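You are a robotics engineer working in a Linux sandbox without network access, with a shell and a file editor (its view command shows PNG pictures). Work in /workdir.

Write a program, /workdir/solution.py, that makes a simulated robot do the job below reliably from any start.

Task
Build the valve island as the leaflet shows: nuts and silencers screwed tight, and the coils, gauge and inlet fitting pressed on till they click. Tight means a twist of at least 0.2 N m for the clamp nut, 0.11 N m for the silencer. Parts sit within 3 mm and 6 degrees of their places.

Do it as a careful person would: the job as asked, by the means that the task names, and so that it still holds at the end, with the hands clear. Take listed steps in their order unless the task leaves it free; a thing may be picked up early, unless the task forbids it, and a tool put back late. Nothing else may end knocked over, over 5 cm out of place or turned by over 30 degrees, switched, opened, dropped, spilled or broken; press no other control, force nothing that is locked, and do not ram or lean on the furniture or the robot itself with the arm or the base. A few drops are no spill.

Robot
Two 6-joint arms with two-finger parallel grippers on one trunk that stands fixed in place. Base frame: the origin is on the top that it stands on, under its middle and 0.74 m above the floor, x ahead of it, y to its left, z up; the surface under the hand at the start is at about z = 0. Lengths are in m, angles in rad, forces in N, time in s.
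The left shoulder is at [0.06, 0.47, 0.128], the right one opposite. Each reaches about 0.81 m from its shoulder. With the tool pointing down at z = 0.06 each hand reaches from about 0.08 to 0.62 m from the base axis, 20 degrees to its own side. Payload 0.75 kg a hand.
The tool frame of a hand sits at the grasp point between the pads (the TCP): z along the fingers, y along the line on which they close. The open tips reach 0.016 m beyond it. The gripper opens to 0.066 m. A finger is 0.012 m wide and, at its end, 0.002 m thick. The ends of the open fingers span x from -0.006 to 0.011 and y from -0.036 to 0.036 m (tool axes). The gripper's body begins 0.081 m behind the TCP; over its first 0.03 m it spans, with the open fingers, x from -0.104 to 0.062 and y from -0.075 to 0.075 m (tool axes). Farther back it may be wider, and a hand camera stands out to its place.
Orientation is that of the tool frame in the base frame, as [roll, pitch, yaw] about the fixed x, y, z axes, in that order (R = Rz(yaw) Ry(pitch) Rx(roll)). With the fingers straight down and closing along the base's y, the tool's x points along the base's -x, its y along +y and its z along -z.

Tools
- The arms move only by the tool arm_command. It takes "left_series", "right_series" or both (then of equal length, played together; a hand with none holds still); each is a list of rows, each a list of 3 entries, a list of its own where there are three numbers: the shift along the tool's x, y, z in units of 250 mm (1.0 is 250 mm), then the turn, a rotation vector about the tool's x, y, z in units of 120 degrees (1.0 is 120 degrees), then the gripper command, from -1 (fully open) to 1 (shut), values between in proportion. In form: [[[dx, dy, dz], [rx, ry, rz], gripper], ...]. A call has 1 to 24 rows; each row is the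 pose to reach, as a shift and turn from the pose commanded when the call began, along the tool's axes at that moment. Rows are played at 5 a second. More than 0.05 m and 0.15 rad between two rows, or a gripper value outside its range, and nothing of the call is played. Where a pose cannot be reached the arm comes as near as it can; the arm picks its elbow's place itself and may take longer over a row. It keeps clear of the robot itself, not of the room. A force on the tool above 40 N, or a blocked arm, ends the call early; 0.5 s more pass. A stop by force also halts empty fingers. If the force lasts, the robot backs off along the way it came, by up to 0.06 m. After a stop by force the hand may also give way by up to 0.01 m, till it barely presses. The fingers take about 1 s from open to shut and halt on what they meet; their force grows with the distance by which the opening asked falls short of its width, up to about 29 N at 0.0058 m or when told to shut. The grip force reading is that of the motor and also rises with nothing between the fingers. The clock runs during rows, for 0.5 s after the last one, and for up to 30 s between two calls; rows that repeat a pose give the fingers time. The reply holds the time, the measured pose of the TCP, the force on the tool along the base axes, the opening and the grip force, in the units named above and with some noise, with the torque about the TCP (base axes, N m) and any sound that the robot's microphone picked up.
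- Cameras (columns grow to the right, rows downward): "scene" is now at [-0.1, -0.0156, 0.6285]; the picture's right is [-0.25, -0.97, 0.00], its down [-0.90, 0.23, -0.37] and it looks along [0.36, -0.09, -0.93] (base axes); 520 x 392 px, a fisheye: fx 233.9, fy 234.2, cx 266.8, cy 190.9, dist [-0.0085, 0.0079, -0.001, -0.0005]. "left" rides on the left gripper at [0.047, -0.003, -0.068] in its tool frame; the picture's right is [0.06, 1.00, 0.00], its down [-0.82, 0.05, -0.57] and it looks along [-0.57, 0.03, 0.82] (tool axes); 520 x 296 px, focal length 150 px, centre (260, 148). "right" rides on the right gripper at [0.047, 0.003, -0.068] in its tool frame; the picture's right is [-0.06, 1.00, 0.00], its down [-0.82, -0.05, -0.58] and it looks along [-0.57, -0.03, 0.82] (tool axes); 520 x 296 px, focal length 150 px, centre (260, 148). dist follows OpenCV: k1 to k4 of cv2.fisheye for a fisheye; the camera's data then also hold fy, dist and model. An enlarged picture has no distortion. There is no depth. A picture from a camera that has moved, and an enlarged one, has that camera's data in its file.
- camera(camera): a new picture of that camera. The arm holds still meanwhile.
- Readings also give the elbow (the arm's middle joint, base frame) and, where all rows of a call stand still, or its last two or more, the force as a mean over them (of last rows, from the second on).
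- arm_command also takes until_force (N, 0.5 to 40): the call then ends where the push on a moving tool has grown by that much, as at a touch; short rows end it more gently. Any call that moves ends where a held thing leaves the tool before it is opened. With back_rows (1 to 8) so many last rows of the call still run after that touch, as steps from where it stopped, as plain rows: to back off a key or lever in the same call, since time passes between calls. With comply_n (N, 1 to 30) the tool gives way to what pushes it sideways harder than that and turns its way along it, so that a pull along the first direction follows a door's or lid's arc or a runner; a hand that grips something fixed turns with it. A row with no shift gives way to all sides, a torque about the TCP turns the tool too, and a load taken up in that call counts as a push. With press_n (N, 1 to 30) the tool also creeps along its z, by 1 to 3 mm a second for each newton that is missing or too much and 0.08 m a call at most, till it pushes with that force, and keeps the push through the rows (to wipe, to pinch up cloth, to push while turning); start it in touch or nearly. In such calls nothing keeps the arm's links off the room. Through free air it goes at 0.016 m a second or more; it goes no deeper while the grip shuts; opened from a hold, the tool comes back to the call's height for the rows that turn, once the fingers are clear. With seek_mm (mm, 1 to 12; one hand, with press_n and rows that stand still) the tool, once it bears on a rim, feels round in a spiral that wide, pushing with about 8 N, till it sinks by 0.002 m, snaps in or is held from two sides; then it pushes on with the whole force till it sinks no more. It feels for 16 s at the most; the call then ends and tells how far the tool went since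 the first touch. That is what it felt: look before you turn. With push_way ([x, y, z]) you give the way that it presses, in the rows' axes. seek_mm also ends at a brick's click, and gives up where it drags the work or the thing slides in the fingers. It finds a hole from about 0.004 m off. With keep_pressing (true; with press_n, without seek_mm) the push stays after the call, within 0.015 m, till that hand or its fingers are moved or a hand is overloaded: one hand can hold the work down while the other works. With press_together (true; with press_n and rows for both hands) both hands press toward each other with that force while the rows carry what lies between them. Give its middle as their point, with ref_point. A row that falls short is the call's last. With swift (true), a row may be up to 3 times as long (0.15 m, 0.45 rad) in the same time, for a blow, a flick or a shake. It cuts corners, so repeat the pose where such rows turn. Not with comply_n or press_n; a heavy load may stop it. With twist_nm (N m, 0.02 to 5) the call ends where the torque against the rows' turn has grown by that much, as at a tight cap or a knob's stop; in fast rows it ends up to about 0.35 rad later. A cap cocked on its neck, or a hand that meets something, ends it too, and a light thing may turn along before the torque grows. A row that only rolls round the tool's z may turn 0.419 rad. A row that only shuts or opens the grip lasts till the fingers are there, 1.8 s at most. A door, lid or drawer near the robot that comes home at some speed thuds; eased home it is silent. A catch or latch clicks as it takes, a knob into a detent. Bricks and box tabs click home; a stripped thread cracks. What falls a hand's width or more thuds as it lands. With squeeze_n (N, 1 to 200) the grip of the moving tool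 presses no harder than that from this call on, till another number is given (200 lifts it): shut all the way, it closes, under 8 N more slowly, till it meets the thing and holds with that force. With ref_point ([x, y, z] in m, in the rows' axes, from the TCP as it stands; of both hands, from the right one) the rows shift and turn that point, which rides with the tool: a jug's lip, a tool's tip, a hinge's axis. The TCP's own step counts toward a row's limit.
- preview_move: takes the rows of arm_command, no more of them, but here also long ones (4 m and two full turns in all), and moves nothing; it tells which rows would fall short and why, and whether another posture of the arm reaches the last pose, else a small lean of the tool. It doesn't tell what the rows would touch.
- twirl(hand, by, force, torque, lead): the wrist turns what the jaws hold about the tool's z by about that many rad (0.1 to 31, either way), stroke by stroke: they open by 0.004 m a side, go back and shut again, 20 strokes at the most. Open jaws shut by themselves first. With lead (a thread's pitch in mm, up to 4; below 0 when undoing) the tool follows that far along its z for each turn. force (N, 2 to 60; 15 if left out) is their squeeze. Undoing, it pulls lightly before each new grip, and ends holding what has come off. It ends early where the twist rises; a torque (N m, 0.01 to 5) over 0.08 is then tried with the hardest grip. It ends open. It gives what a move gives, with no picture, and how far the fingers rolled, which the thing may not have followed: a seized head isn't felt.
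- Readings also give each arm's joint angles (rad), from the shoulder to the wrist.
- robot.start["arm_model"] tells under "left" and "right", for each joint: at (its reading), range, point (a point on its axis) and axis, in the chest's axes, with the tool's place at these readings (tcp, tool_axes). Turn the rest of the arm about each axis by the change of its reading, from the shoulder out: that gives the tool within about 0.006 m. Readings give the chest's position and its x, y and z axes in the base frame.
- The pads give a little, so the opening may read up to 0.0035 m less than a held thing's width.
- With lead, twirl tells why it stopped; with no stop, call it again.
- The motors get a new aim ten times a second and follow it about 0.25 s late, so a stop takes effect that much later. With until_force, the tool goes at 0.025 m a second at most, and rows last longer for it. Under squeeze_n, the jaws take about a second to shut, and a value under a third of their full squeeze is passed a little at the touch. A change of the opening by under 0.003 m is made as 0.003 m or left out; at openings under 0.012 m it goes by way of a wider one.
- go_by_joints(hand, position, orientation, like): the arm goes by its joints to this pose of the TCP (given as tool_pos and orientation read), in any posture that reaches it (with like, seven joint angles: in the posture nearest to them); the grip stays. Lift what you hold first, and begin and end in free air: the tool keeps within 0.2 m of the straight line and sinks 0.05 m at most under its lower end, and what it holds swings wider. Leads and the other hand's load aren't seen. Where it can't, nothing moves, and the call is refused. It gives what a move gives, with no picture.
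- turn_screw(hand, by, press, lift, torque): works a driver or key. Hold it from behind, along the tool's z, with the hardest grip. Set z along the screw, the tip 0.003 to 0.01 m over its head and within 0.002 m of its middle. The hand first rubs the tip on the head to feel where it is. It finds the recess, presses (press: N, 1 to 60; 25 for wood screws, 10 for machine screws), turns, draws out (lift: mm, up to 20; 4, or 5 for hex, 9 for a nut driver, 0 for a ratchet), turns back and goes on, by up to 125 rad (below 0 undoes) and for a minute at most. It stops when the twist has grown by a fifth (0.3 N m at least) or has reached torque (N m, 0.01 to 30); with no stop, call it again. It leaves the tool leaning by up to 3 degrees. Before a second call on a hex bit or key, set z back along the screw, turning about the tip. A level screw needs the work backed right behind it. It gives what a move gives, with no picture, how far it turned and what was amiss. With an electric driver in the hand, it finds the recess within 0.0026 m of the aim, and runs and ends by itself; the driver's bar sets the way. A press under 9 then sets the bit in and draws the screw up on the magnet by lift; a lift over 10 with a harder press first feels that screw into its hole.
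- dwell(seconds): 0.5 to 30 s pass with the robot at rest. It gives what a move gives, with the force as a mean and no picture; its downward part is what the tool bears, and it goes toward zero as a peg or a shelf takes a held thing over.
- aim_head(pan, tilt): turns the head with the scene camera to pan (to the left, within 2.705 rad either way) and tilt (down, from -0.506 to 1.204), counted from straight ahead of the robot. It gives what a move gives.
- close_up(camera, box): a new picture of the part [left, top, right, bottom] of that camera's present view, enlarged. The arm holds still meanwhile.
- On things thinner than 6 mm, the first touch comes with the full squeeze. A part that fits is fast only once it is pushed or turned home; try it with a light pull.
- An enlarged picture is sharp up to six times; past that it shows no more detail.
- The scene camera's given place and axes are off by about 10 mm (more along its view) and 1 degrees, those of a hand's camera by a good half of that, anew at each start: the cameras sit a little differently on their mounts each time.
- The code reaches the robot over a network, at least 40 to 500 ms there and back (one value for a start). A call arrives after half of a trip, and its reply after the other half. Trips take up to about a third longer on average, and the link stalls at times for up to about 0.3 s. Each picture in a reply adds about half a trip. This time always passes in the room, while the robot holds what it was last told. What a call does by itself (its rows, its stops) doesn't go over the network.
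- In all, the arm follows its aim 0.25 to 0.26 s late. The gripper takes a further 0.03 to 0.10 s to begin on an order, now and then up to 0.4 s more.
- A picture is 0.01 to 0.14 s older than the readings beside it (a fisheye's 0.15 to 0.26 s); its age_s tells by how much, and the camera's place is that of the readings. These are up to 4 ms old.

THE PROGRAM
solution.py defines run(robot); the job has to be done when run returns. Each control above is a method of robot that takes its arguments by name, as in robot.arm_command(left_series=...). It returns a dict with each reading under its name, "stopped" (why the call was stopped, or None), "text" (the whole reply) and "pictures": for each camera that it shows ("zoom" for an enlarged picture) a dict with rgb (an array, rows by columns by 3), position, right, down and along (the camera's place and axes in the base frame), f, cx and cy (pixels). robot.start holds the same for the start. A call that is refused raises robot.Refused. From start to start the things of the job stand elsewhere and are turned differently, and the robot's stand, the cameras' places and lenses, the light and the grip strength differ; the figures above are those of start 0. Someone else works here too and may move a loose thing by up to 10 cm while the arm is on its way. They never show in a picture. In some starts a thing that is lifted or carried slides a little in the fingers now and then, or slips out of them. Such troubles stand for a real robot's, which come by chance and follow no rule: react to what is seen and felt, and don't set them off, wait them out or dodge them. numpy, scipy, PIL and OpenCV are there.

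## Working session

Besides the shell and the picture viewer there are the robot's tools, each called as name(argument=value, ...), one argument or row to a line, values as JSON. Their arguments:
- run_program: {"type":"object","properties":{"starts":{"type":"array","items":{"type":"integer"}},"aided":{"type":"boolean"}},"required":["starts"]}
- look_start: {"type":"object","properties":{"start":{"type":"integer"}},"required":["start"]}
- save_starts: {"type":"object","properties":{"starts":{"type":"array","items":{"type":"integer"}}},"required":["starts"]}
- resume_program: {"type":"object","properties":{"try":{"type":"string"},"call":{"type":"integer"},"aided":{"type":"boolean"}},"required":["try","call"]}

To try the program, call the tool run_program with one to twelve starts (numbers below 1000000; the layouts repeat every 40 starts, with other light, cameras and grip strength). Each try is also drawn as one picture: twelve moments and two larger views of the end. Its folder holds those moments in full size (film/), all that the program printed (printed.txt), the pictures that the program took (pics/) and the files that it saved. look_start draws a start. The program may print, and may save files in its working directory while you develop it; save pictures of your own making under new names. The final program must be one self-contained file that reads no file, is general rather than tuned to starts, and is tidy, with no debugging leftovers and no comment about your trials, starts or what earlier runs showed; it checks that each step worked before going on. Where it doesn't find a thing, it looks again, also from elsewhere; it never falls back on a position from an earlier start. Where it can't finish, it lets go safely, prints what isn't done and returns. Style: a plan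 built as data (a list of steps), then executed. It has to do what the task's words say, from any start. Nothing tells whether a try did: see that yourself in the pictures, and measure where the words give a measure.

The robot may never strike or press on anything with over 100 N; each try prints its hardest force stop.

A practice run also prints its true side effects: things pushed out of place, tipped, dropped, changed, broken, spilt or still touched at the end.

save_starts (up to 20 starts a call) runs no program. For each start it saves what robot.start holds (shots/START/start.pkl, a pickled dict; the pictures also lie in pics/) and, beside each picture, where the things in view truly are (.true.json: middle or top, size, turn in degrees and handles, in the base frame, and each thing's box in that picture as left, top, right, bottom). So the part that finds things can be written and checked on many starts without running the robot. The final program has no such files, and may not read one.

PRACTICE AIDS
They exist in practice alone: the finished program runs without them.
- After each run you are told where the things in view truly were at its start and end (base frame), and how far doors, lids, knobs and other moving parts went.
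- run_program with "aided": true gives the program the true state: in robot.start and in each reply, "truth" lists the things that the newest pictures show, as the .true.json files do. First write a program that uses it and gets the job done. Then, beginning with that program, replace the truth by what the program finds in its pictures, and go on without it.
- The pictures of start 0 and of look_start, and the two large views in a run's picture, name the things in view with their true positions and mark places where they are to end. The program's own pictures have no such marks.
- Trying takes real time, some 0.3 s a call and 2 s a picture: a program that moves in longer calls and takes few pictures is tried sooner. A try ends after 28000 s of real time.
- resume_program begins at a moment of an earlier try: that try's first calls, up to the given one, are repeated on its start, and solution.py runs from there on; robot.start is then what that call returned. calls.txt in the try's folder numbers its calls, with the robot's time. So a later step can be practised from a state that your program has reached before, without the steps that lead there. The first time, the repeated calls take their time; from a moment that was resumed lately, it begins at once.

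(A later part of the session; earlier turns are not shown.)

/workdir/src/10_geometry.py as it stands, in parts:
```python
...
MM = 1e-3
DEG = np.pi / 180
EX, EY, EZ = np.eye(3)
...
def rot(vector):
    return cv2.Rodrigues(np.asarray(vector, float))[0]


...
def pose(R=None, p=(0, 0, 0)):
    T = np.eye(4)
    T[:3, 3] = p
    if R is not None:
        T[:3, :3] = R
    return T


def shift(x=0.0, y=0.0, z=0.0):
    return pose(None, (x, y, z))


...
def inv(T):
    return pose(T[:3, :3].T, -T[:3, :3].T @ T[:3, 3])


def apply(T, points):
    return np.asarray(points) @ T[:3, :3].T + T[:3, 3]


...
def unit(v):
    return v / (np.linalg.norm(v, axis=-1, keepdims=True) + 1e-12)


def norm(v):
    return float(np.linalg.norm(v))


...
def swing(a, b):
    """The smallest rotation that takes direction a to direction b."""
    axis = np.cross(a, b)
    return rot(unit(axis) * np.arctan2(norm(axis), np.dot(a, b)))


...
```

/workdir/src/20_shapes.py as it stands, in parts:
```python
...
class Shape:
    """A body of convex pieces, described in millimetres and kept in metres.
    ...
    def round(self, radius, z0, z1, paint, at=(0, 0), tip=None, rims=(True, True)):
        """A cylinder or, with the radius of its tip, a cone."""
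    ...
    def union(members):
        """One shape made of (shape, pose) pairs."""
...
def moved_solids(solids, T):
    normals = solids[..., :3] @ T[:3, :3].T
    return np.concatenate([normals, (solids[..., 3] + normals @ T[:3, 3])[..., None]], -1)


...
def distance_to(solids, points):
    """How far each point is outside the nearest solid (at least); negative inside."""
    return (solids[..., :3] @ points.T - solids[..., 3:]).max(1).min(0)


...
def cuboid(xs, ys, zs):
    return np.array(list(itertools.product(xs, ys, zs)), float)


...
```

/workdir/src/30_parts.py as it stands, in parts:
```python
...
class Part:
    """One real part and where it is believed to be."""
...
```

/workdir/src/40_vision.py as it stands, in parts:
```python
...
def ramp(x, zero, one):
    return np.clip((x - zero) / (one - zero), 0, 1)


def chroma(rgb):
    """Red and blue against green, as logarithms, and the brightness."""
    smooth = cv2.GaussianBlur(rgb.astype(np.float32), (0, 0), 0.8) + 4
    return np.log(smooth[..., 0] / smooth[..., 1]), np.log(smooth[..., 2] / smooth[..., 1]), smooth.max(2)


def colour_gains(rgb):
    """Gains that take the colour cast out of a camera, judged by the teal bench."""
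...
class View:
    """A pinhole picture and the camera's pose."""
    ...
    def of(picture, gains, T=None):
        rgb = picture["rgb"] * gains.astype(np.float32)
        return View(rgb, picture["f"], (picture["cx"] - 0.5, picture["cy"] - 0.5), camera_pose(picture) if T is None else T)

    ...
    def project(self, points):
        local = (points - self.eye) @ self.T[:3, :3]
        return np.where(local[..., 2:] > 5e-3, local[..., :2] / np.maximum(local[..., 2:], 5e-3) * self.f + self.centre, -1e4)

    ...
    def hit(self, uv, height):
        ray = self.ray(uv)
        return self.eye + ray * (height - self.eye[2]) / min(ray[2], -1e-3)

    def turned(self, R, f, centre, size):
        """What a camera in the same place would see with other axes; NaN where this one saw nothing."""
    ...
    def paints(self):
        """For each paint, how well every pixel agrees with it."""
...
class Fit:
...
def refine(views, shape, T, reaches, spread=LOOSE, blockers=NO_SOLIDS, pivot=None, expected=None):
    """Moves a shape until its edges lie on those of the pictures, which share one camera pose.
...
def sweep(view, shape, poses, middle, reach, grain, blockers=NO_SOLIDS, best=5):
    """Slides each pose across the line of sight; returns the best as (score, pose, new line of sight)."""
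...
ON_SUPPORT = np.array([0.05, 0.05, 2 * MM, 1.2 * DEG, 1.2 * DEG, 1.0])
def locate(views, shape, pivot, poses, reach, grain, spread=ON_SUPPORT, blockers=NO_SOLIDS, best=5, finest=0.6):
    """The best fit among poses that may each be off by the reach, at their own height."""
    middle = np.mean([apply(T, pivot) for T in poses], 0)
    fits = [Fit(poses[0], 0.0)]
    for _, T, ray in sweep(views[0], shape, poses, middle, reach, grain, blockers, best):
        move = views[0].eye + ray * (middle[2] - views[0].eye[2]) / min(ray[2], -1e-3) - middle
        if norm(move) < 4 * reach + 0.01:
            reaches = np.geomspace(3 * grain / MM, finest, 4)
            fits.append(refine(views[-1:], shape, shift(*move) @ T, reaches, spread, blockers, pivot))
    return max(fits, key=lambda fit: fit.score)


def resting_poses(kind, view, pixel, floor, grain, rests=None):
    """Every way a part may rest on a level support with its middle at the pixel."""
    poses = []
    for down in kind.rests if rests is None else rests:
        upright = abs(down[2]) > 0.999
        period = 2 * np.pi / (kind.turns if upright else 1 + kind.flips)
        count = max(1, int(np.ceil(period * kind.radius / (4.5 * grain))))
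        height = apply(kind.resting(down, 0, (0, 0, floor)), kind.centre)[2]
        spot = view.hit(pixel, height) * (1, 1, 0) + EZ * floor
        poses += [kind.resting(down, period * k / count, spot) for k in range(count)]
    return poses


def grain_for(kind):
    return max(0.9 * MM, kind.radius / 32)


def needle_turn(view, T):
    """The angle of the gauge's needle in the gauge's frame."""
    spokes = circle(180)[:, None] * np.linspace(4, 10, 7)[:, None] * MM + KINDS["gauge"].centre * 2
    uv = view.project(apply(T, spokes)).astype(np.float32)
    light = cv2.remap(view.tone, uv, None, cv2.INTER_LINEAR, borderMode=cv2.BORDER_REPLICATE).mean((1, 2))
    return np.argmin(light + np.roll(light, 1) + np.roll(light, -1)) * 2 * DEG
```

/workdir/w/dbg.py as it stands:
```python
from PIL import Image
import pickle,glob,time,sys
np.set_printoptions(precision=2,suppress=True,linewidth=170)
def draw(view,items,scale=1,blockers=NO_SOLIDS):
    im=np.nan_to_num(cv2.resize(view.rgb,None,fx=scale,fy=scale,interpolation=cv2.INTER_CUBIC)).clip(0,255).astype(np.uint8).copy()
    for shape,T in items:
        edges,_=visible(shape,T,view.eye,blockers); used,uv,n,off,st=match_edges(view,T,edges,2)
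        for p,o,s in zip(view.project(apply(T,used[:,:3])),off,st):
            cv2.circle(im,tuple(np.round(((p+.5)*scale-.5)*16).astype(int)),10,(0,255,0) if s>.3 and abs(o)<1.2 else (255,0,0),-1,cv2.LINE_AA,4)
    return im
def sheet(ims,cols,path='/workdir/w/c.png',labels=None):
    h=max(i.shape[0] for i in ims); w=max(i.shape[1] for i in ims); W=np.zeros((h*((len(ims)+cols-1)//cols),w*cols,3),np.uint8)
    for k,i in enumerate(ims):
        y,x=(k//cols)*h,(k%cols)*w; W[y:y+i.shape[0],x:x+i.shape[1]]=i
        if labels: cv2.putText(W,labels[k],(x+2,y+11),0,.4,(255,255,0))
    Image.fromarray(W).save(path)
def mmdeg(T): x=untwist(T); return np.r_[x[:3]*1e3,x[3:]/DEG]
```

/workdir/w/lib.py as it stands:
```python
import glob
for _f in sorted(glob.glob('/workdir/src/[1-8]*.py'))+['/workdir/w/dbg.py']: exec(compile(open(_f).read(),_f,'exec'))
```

View /workdir/w/c.png

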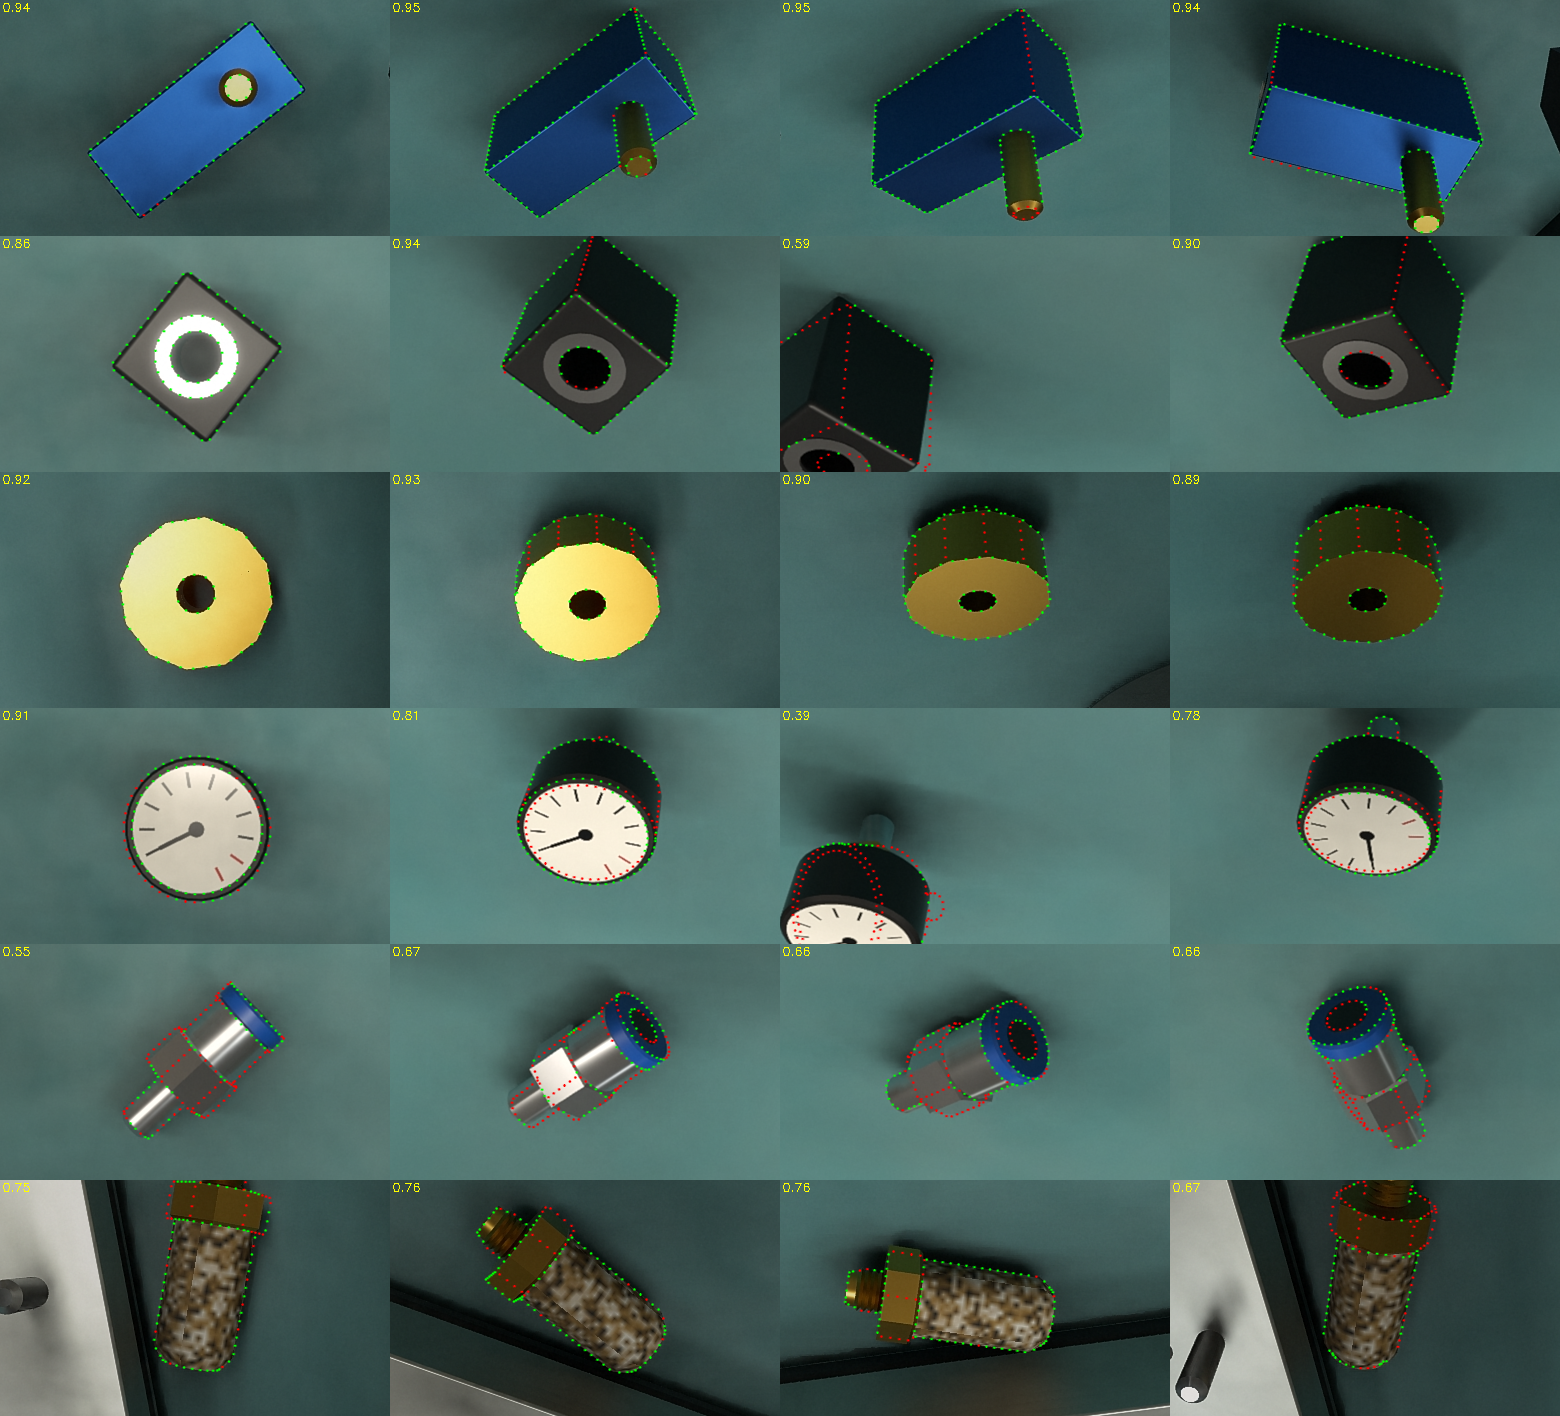

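```bash
cd /workdir && python3 - <<'EOF'
import re
s=open('src/40_vision.py').read()
s=s.replace('''    fits = [Fit(poses[0], 0.0)]
    for _, T, ray in sweep(views[0], shape, poses, middle, reach, grain, blockers, best):
        move = views[0].eye + ray * (middle[2] - views[0].eye[2]) / min(ray[2], -1e-3) - middle
        if norm(move) < 4 * reach + 0.01:
            reaches = np.geomspace(3 * grain / MM, finest, 4)
            fits.append(refine(views[-1:], shape, shift(*move) @ T, reaches, spread, blockers, pivot))
    return max(fits, key=lambda fit: fit.score)
''','''    fits, eye = [Fit(poses[0], 0.0)], views[0].eye
    for _, T, ray in sweep(views[0], shape, poses, middle, reach, grain, blockers, best):
        was = apply(T, pivot)
        ray = swing(unit(middle - eye), unit(ray)) @ (was - eye)
        move = eye + ray * (was[2] - eye[2]) / min(ray[2], -1e-3) - was
        if norm(move) < 4 * reach + 0.01:
            reaches = np.geomspace(3 * grain / MM, finest, 4)
            fits.append(refine(views[-1:], shape, shift(*move) @ T, reaches, spread, blockers, pivot))
    return max(fits, key=lambda fit: fit.score)
''')
s=s.replace('''def grain_for(kind):
    return max(0.9 * MM, kind.radius / 32)
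''','''def grain_for(kind):
    return max(0.9 * MM, kind.radius / 32)


def locate_resting(views, kind, pixel, floor, reach, blockers, finest=0.6):
    """The best fit of a part near the pixel; the way it usually rests is preferred a little."""
    grain, fits = grain_for(kind), []
    for rests, handicap in ((kind.rests[:1], 0.0), (kind.rests[1:], 0.05)):
        poses = resting_poses(kind, views[0], pixel, floor, grain, rests)
        fits.append(locate(views, kind.shape, kind.centre, poses, reach, grain, ON_SUPPORT, blockers, 3, finest))
        fits[-1].score -= handicap
        if fits[0].score > 0.85:
            break
    return max(fits, key=lambda fit: fit.score)
''')
s=s.replace("floor, grain, rests=None):","floor, grain, rests):").replace("for down in kind.rests if rests is None else rests:","for down in rests:")
open('src/40_vision.py','w').write(s)
EOF
cat > src/50_bench.py <<'EOF'

# ---------------------------------------------------------------- the bench as it is believed to be

SHOULDERS = {"left": np.array([0.06, 0.47, 0.128]), "right": np.array([0.06, -0.47, 0.128])}
FROM_ABOVE = np.array([[0.0, -1, 0], [-1, 0, 0], [0, 0, -1]])
PLAN_CORNER, PLAN_SIZE = np.array([0.76, 0.78]), (1560, 880)
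LEAST_SCORE = 0.5


def robot_shape():
    s = Shape(8).round(54, 0, 15, BLACK).round(42, 15, 400, BLACK)
    for shoulder in SHOULDERS.values():
        s.round(110, 0, 22, BLACK, shoulder[:2] / MM).round(75, 22, 170, BLACK, shoulder[:2] / MM)
    return s


ROBOT = robot_shape()


def plan_view(views):
    """Pictures from one place, joined as seen from straight above with a millimetre per pixel on the bench."""
    eye = views[0].eye
    centre = (PLAN_CORNER - eye[:2])[::-1] / MM
    rgb = np.full((*PLAN_SIZE[::-1], 3), np.nan, np.float32)
    for view in views:
        inner = View(view.rgb[2:-2, 2:-2], view.f, view.centre - 2, view.T)
        tile = inner.turned(FROM_ABOVE, eye[2] / MM, centre, PLAN_SIZE).rgb
        rgb = np.where(np.isnan(rgb), tile, rgb)
    return View(rgb, eye[2] / MM, centre, pose(FROM_ABOVE, eye))


def silhouette(view, points, grow=0):
    mask = np.zeros(view.rgb.shape[:2], np.uint8)
    uv = view.project(points)
    uv = uv[(np.abs(uv) < 9e3).all(1)]
    if len(uv) > 2:
        hull = cv2.convexHull(np.rint(uv).astype(np.int32))
        cv2.fillConvexPoly(mask, hull, 1)
        if grow:
            cv2.polylines(mask, [hull], True, 1, 2 * grow)
    return mask > 0


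def blobs(mask, least):
    """The connected patches of a mask as arrays of pixels, largest first."""
    count, labels, stats, _ = cv2.connectedComponentsWithStats(mask.astype(np.uint8))
    patches = []
    for i in sorted(range(1, count), key=lambda i: -stats[i, 4]):
        x, y, w, h, area = stats[i]
        if area >= least:
            patches.append(np.argwhere(labels[y:y + h, x:x + w] == i)[:, ::-1] + (x, y))
    return patches


def opened(mask, width):
    return cv2.morphologyEx(mask.astype(np.uint8), cv2.MORPH_OPEN, np.ones((width, width), np.uint8)) > 0


class Bench:
    """Fixtures, loose parts and installed parts."""

    def __init__(self):
        self.manifold = self.holder = self.rack = None
        self.leaflet = Shape()
        self.loose, self.installed = [], []

    def fixtures(self):
        return [(MANIFOLD, self.manifold), (HOLDER, self.holder), (RACK, self.rack)]

    def members(self, without=None):
        """Everything but the robot's arms; installed parts are kept in the manifold's frame."""
        return (self.fixtures() + [(ROBOT, np.eye(4)), (self.leaflet, np.eye(4))]
                + [(p.kind.shape, p.T) for p in self.loose if p is not without]
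                + [(p.kind.shape, self.manifold @ p.T) for p in self.installed if p is not without])

    def solids(self, near, reach, without=None, skip=None):
        """The pieces that may hide something near a point."""
        solids = np.concatenate([moved_solids(s.solid, T) for s, T in self.members(without) if s is not skip])
        return solids[(solids[..., :3] @ near - solids[..., 3]).max(1) < reach]

    def cloud(self, without=None):
        return np.vstack([apply(T, shape.cloud) for shape, T in self.members(without)])

    def island(self):
        """The manifold with what is installed on it, as one shape."""
        return Shape.union([(MANIFOLD, np.eye(4))] + [(p.kind.shape, p.T) for p in self.installed])

    def floors(self, view, pixel):
        """The heights of the supports that a thing seen at the pixel may rest on."""
        heights = []
        for shape, T in self.fixtures():
            point = view.hit(pixel, T[2, 3] + 8 * MM) - EZ * 12 * MM
            if distance_to(shape.solid[:1], apply(inv(T), [point]))[0] < 6 * MM:
                heights.append(T[2, 3])
        return heights + [0.0]

    def find_fixtures(self, plan):
        """Finds the manifold, the seal rack and holder beside it, and the leaflet."""
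        steel, fits = opened(plan.paints[STEEL] > 0.5, 9), []
        for patch in blobs(steel, 9000):
            middle, size, angle = cv2.minAreaRect(patch.astype(np.float32))
            if 250 < max(size) < 450 and 50 < min(size) < 170:
                yaw = -np.pi / 2 - angle * DEG + np.pi / 2 * (size[0] < size[1])
                spot = plan.hit(middle, MANIFOLD_TOP * MM)
                for half in (0, np.pi):
                    poses = [pose(rot(EZ * (yaw + half + k * DEG)), spot) for k in range(-9, 10)]
                    fit = locate([plan], MANIFOLD, np.zeros(3), poses, 0.05, 2 * MM, 3 * ON_SUPPORT, finest=1.2)
                    seals = silhouette(plan, apply(fit.T, cuboid((-0.45, -0.18), (-0.08, 0.08), (0, 0))))
                    fits.append((fit.score + 0.1 * ramp((plan.paints[GREEN][seals] > 0.5).sum(), 500, 2000), fit.T))
        if not fits or max(score for score, _ in fits) < LEAST_SCORE:
            return False
        self.manifold = max(fits, key=lambda item: item[0])[1]
        for name, shape, side, top in (("holder", HOLDER, 1, HOLDER_TOP), ("rack", RACK, -1, RACK_TOP)):
            poses = [self.manifold @ shift(side * 0.305, 0, (top - MANIFOLD_TOP) * MM)]
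            setattr(self, name, locate([plan], shape, np.zeros(3), poses, 0.06, 2 * MM, ON_SUPPORT, finest=1.2).T)
        self.find_leaflet(plan)
        return True

    def find_leaflet(self, plan):
        """The leaflet leans back from its foot; it counts as a wall that is somewhat steeper."""
        pale = cv2.morphologyEx((plan.paints[STEEL] * (plan.rgb[..., 1] > 110) > 0.5).astype(np.uint8), cv2.MORPH_CLOSE, np.ones((5, 5)))
        pale = opened(pale, 7) & self.top(plan) & ~silhouette(plan, apply(self.manifold, MANIFOLD.cloud), 10)
        for patch in blobs(pale, 10000)[:1]:
            hull = cv2.approxPolyDP(cv2.convexHull(patch.astype(np.int32)), 8, True)[:, 0]
            corners = np.array([plan.hit(pixel, 0) for pixel in hull])
            sides = [(a, b) for a, b in zip(corners, np.roll(corners, -1, 0)) if norm(b - a) > 0.2]
            if sides:
                a, b = min(sides, key=lambda side: norm(side[0] + side[1]))
                back = unit(np.cross(b - a, EZ))
                back *= np.sign(back @ a)
                up = np.cos(15 * DEG) * EZ + np.sin(15 * DEG) * back
                wall = Shape(10).box((max(norm(b - a) / MM, 430), 10), 0, 320, STEEL, (0, 4))
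                self.leaflet = Shape.union([(wall, pose(np.c_[np.cross(back, EZ), np.cross(up, np.cross(back, EZ)), up], (a + b) / 2))])

    @staticmethod
    def top(plan):
        """The pixels within the outline of the bench's teal top."""
        red, blue, light = chroma(plan.rgb)
        teal = opened((red < -0.16) & (np.abs(blue) < 0.15) & (light > 45), 9)
        mask = np.zeros(teal.shape, np.uint8)
        patches = blobs(teal, 4000)
        if patches:
            cv2.fillConvexPoly(mask, cv2.convexHull(np.vstack(patches).astype(np.int32)), 1)
        return mask > 0

    def find_parts(self, plan, wanted, known=(), covered=None):
        """Finds up to the wanted number of each kind in a view from above, apart from those known."""
        free = self.top(plan) & ~silhouette(plan, self.leaflet.cloud, 2)
        if covered is not None:
            free &= ~covered
        for part in known:
            free &= ~silhouette(plan, apply(part.T, part.kind.corners), 2)
        for part in self.installed:
            free &= ~silhouette(plan, apply(self.manifold @ part.T, part.kind.corners), 2)
        plain = np.ones_like(free)
        for shape, T in self.fixtures():
            for piece in shape.solid:
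                points = shape.edge[distance_to(piece[None], shape.edge[:, :3]) < 0.5 * MM, :3]
                plain &= ~silhouette(plan, apply(T, points), 2)
        for x, y in [(0, 0)] + [shoulder[:2] for shoulder in SHOULDERS.values()]:
            plain &= ~silhouette(plan, ROBOT.cloud[np.hypot(*(ROBOT.cloud[:, :2] - (x, y)).T) < 0.12], 3)
        deck = silhouette(plan, apply(self.manifold, cuboid((-0.153, 0.153), (-0.032, 0.032), (0, 0))))
        places = {STEEL: plain, BLACK: plain | deck}
        wanted, found, tried = dict(wanted), [], []
        for _ in range(3):
            candidates = []
            for kind in (k for k, count in wanted.items() if count > 0):
                mask = (plan.paints[kind.paint] > 0.5) & free & places.get(kind.paint, True)
                for pixel in seeds(mask, kind):
                    if any(k is kind and norm(pixel - p) < 5 for k, p in tried):
                        continue
                    tried.append((kind, pixel))
                    for floor in self.floors(plan, pixel):
                        blockers = self.solids(plan.hit(pixel, floor), 0.07 + kind.radius)
                        fit = locate_resting([plan], kind, pixel, floor, max(0.45 * kind.radius, 0.018), blockers, 1.2)
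                        candidates.append(Part(kind, fit.T, fit.score))
            before = len(found)
            for part in sorted(candidates, key=lambda p: -p.score - 0.04 * np.log(p.kind.radius)):
                mask = silhouette(plan, apply(part.T, part.kind.corners))
                if part.score > LEAST_SCORE and wanted[part.kind] and mask.any() and free[mask].mean() > 0.55:
                    found.append(part)
                    wanted[part.kind] -= 1
                    free &= ~silhouette(plan, apply(part.T, part.kind.corners), 2)
            if len(found) == before:
                break
        return found


def seeds(mask, kind):
    """Pixels around which a part of this kind may lie, from the patches of its colour."""
    mask = opened(cv2.morphologyEx(mask.astype(np.uint8), cv2.MORPH_CLOSE, np.ones((3, 3))), 2 if kind.area < 200 else 4)
    pixels = []
    for patch in blobs(mask, 0.25 * kind.area):
        length = max(cv2.minAreaRect(patch.astype(np.float32))[1]) * MM
        if len(patch) > 12 * kind.area or length < 0.4 * kind.radius * (kind.area > 200):
            continue
        groups = [patch]
        if length > 3 * kind.radius:
            along = (patch - patch.mean(0)) @ np.linalg.svd(patch - patch.mean(0), full_matrices=False)[2][0]
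            groups = np.array_split(patch[np.argsort(along)], 2)
        pixels += [group.mean(0) for group in groups]
    return pixels[:14]

EOF
cat > w/v2.py <<'EOF'
exec(open('/workdir/w/lib.py').read())
ims=[]
for s in map(int,sys.argv[1:]):
    L=pickle.load(open(f'/workdir/runs/006_start{s}/log.pkl','rb')); t=time.time()
    g=colour_gains(L[0]['pic']['rgb']); plan=plan_view([View.of(e['pic'],g) for e in L[1:]]); b=Bench(); print(s,b.find_fixtures(plan),time.time()-t)
    print(mmdeg(b.manifold),mmdeg(inv(b.manifold)@b.holder),mmdeg(inv(b.manifold)@b.rack))
    b.loose=b.find_parts(plan,{k:k.count for k in KINDS.values()}); print(len(b.loose),time.time()-t)
    print([(p.kind.name,round(float(p.score),2),round(float(p.T[2,2]),1)) for p in b.loose])
    ims.append(draw(plan,b.members())[50:790,100:1460])
sheet(ims,1)
EOF
export OMP_NUM_THREADS=1 OPENBLAS_NUM_THREADS=1; python3 w/v2.py 34 15; python3 w/v2.py 7 29
```

```text
34 True 1.1100540161132812
[249.6   92.15  28.87  -2.63  -0.11 -90.99] [313.54 -16.88 -18.32   2.77   2.26   1.16] [-316.81  -22.51  -17.08    2.43    0.91    0.37]
17 9.355216979980469
[('seal plate', 0.85, 1.0), ('seal plate', 0.85, 1.0), ('seal plate', 0.85, 1.0), ('seal plate', 0.85, 1.0), ('clamp bar', 0.73, 1.0), ('clamp nut', 0.8, 1.0), ('blue valve', 0.76, 1.0), ('clamp nut', 0.8, 1.0), ('blue valve', 0.75, 1.0), ('coil', 0.75, 1.0), ('coil', 0.74, 1.0), ('red valve', 0.71, 1.0), ('silver valve', 0.67, 1.0), ('gauge', 0.65, -1.0), ('silencer', 0.63, -0.0), ('silencer', 0.55, -0.0), ('coil', 0.55, -0.0)]
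15 True 1.294386863708496
[196.7  -46.86  28.06   1.44   0.09  90.98] [315.1  -15.18  -3.94  -1.4   -0.19   0.05] [-314.69  -16.3   -15.78   -1.78   -1.16    0.54]
17 8.497460842132568
[('clamp bar', 0.9, 1.0), ('blue valve', 0.89, 1.0), ('blue valve', 0.84, 1.0), ('seal plate', 0.84, 1.0), ('seal plate', 0.84, 1.0), ('seal plate', 0.84, 1.0), ('coil', 0.85, 1.0), ('seal plate', 0.83, 1.0), ('gauge', 0.82, 1.0), ('coil', 0.81, 1.0), ('coil', 0.79, 1.0), ('red valve', 0.73, 1.0), ('coil', 0.72, 1.0), ('silencer', 0.71, -0.0), ('silencer', 0.69, -0.0), ('silver valve', 0.62, -0.9), ('clamp nut', 0.65, 1.0)]
7 True 1.1629161834716797
[298.65  41.35  32.84  -1.7    0.65 -90.31] [314.73 -22.43  -9.28   2.52   0.77   0.38] [-314.53  -17.97  -23.99    0.54   -0.88   -0.55]
18 9.092937707901001
[('clamp bar', 0.95, 1.0), ('blue valve', 0.9, 1.0), ('seal plate', 0.87, 1.0), ('seal plate', 0.87, 1.0), ('seal plate', 0.86, 1.0), ('seal plate', 0.85, 1.0), ('coil', 0.81, 1.0), ('blue valve', 0.77, 1.0), ('clamp nut', 0.81, 1.0), ('coil', 0.79, 1.0), ('clamp nut', 0.79, 1.0), ('red valve', 0.74, 1.0), ('silver valve', 0.72, 1.0), ('coil', 0.75, 1.0), ('coil', 0.71, 1.0), ('gauge', 0.7, 0.5), ('silencer', 0.63, -0.0), ('silencer', 0.61, -0.0)]
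29 True 1.4468615055084229
[252.89 -60.45  41.43  -0.56   0.17 -89.73] [313.01 -25.58  -2.54   2.54  -0.58  -0.34] [-313.7   -20.55  -21.32    3.72   -3.55   -1.79]
18 8.047084331512451
[('blue valve', 0.93, 1.0), ('clamp bar', 0.86, 1.0), ('seal plate', 0.88, 1.0), ('seal plate', 0.88, 1.0), ('seal plate', 0.88, 1.0), ('red valve', 0.85, 1.0), ('clamp nut', 0.88, 1.0), ('coil', 0.85, 1.0), ('coil', 0.85, 1.0), ('seal plate', 0.81, 1.0), ('coil', 0.82, 1.0), ('clamp nut', 0.79, 1.0), ('silencer', 0.64, -0.0), ('silencer', 0.62, -0.0), ('coil', 0.61, 0.0), ('silver valve', 0.56, 1.0), ('gauge', 0.57, -0.1), ('inlet fitting', 0.51, 0.0)]
```

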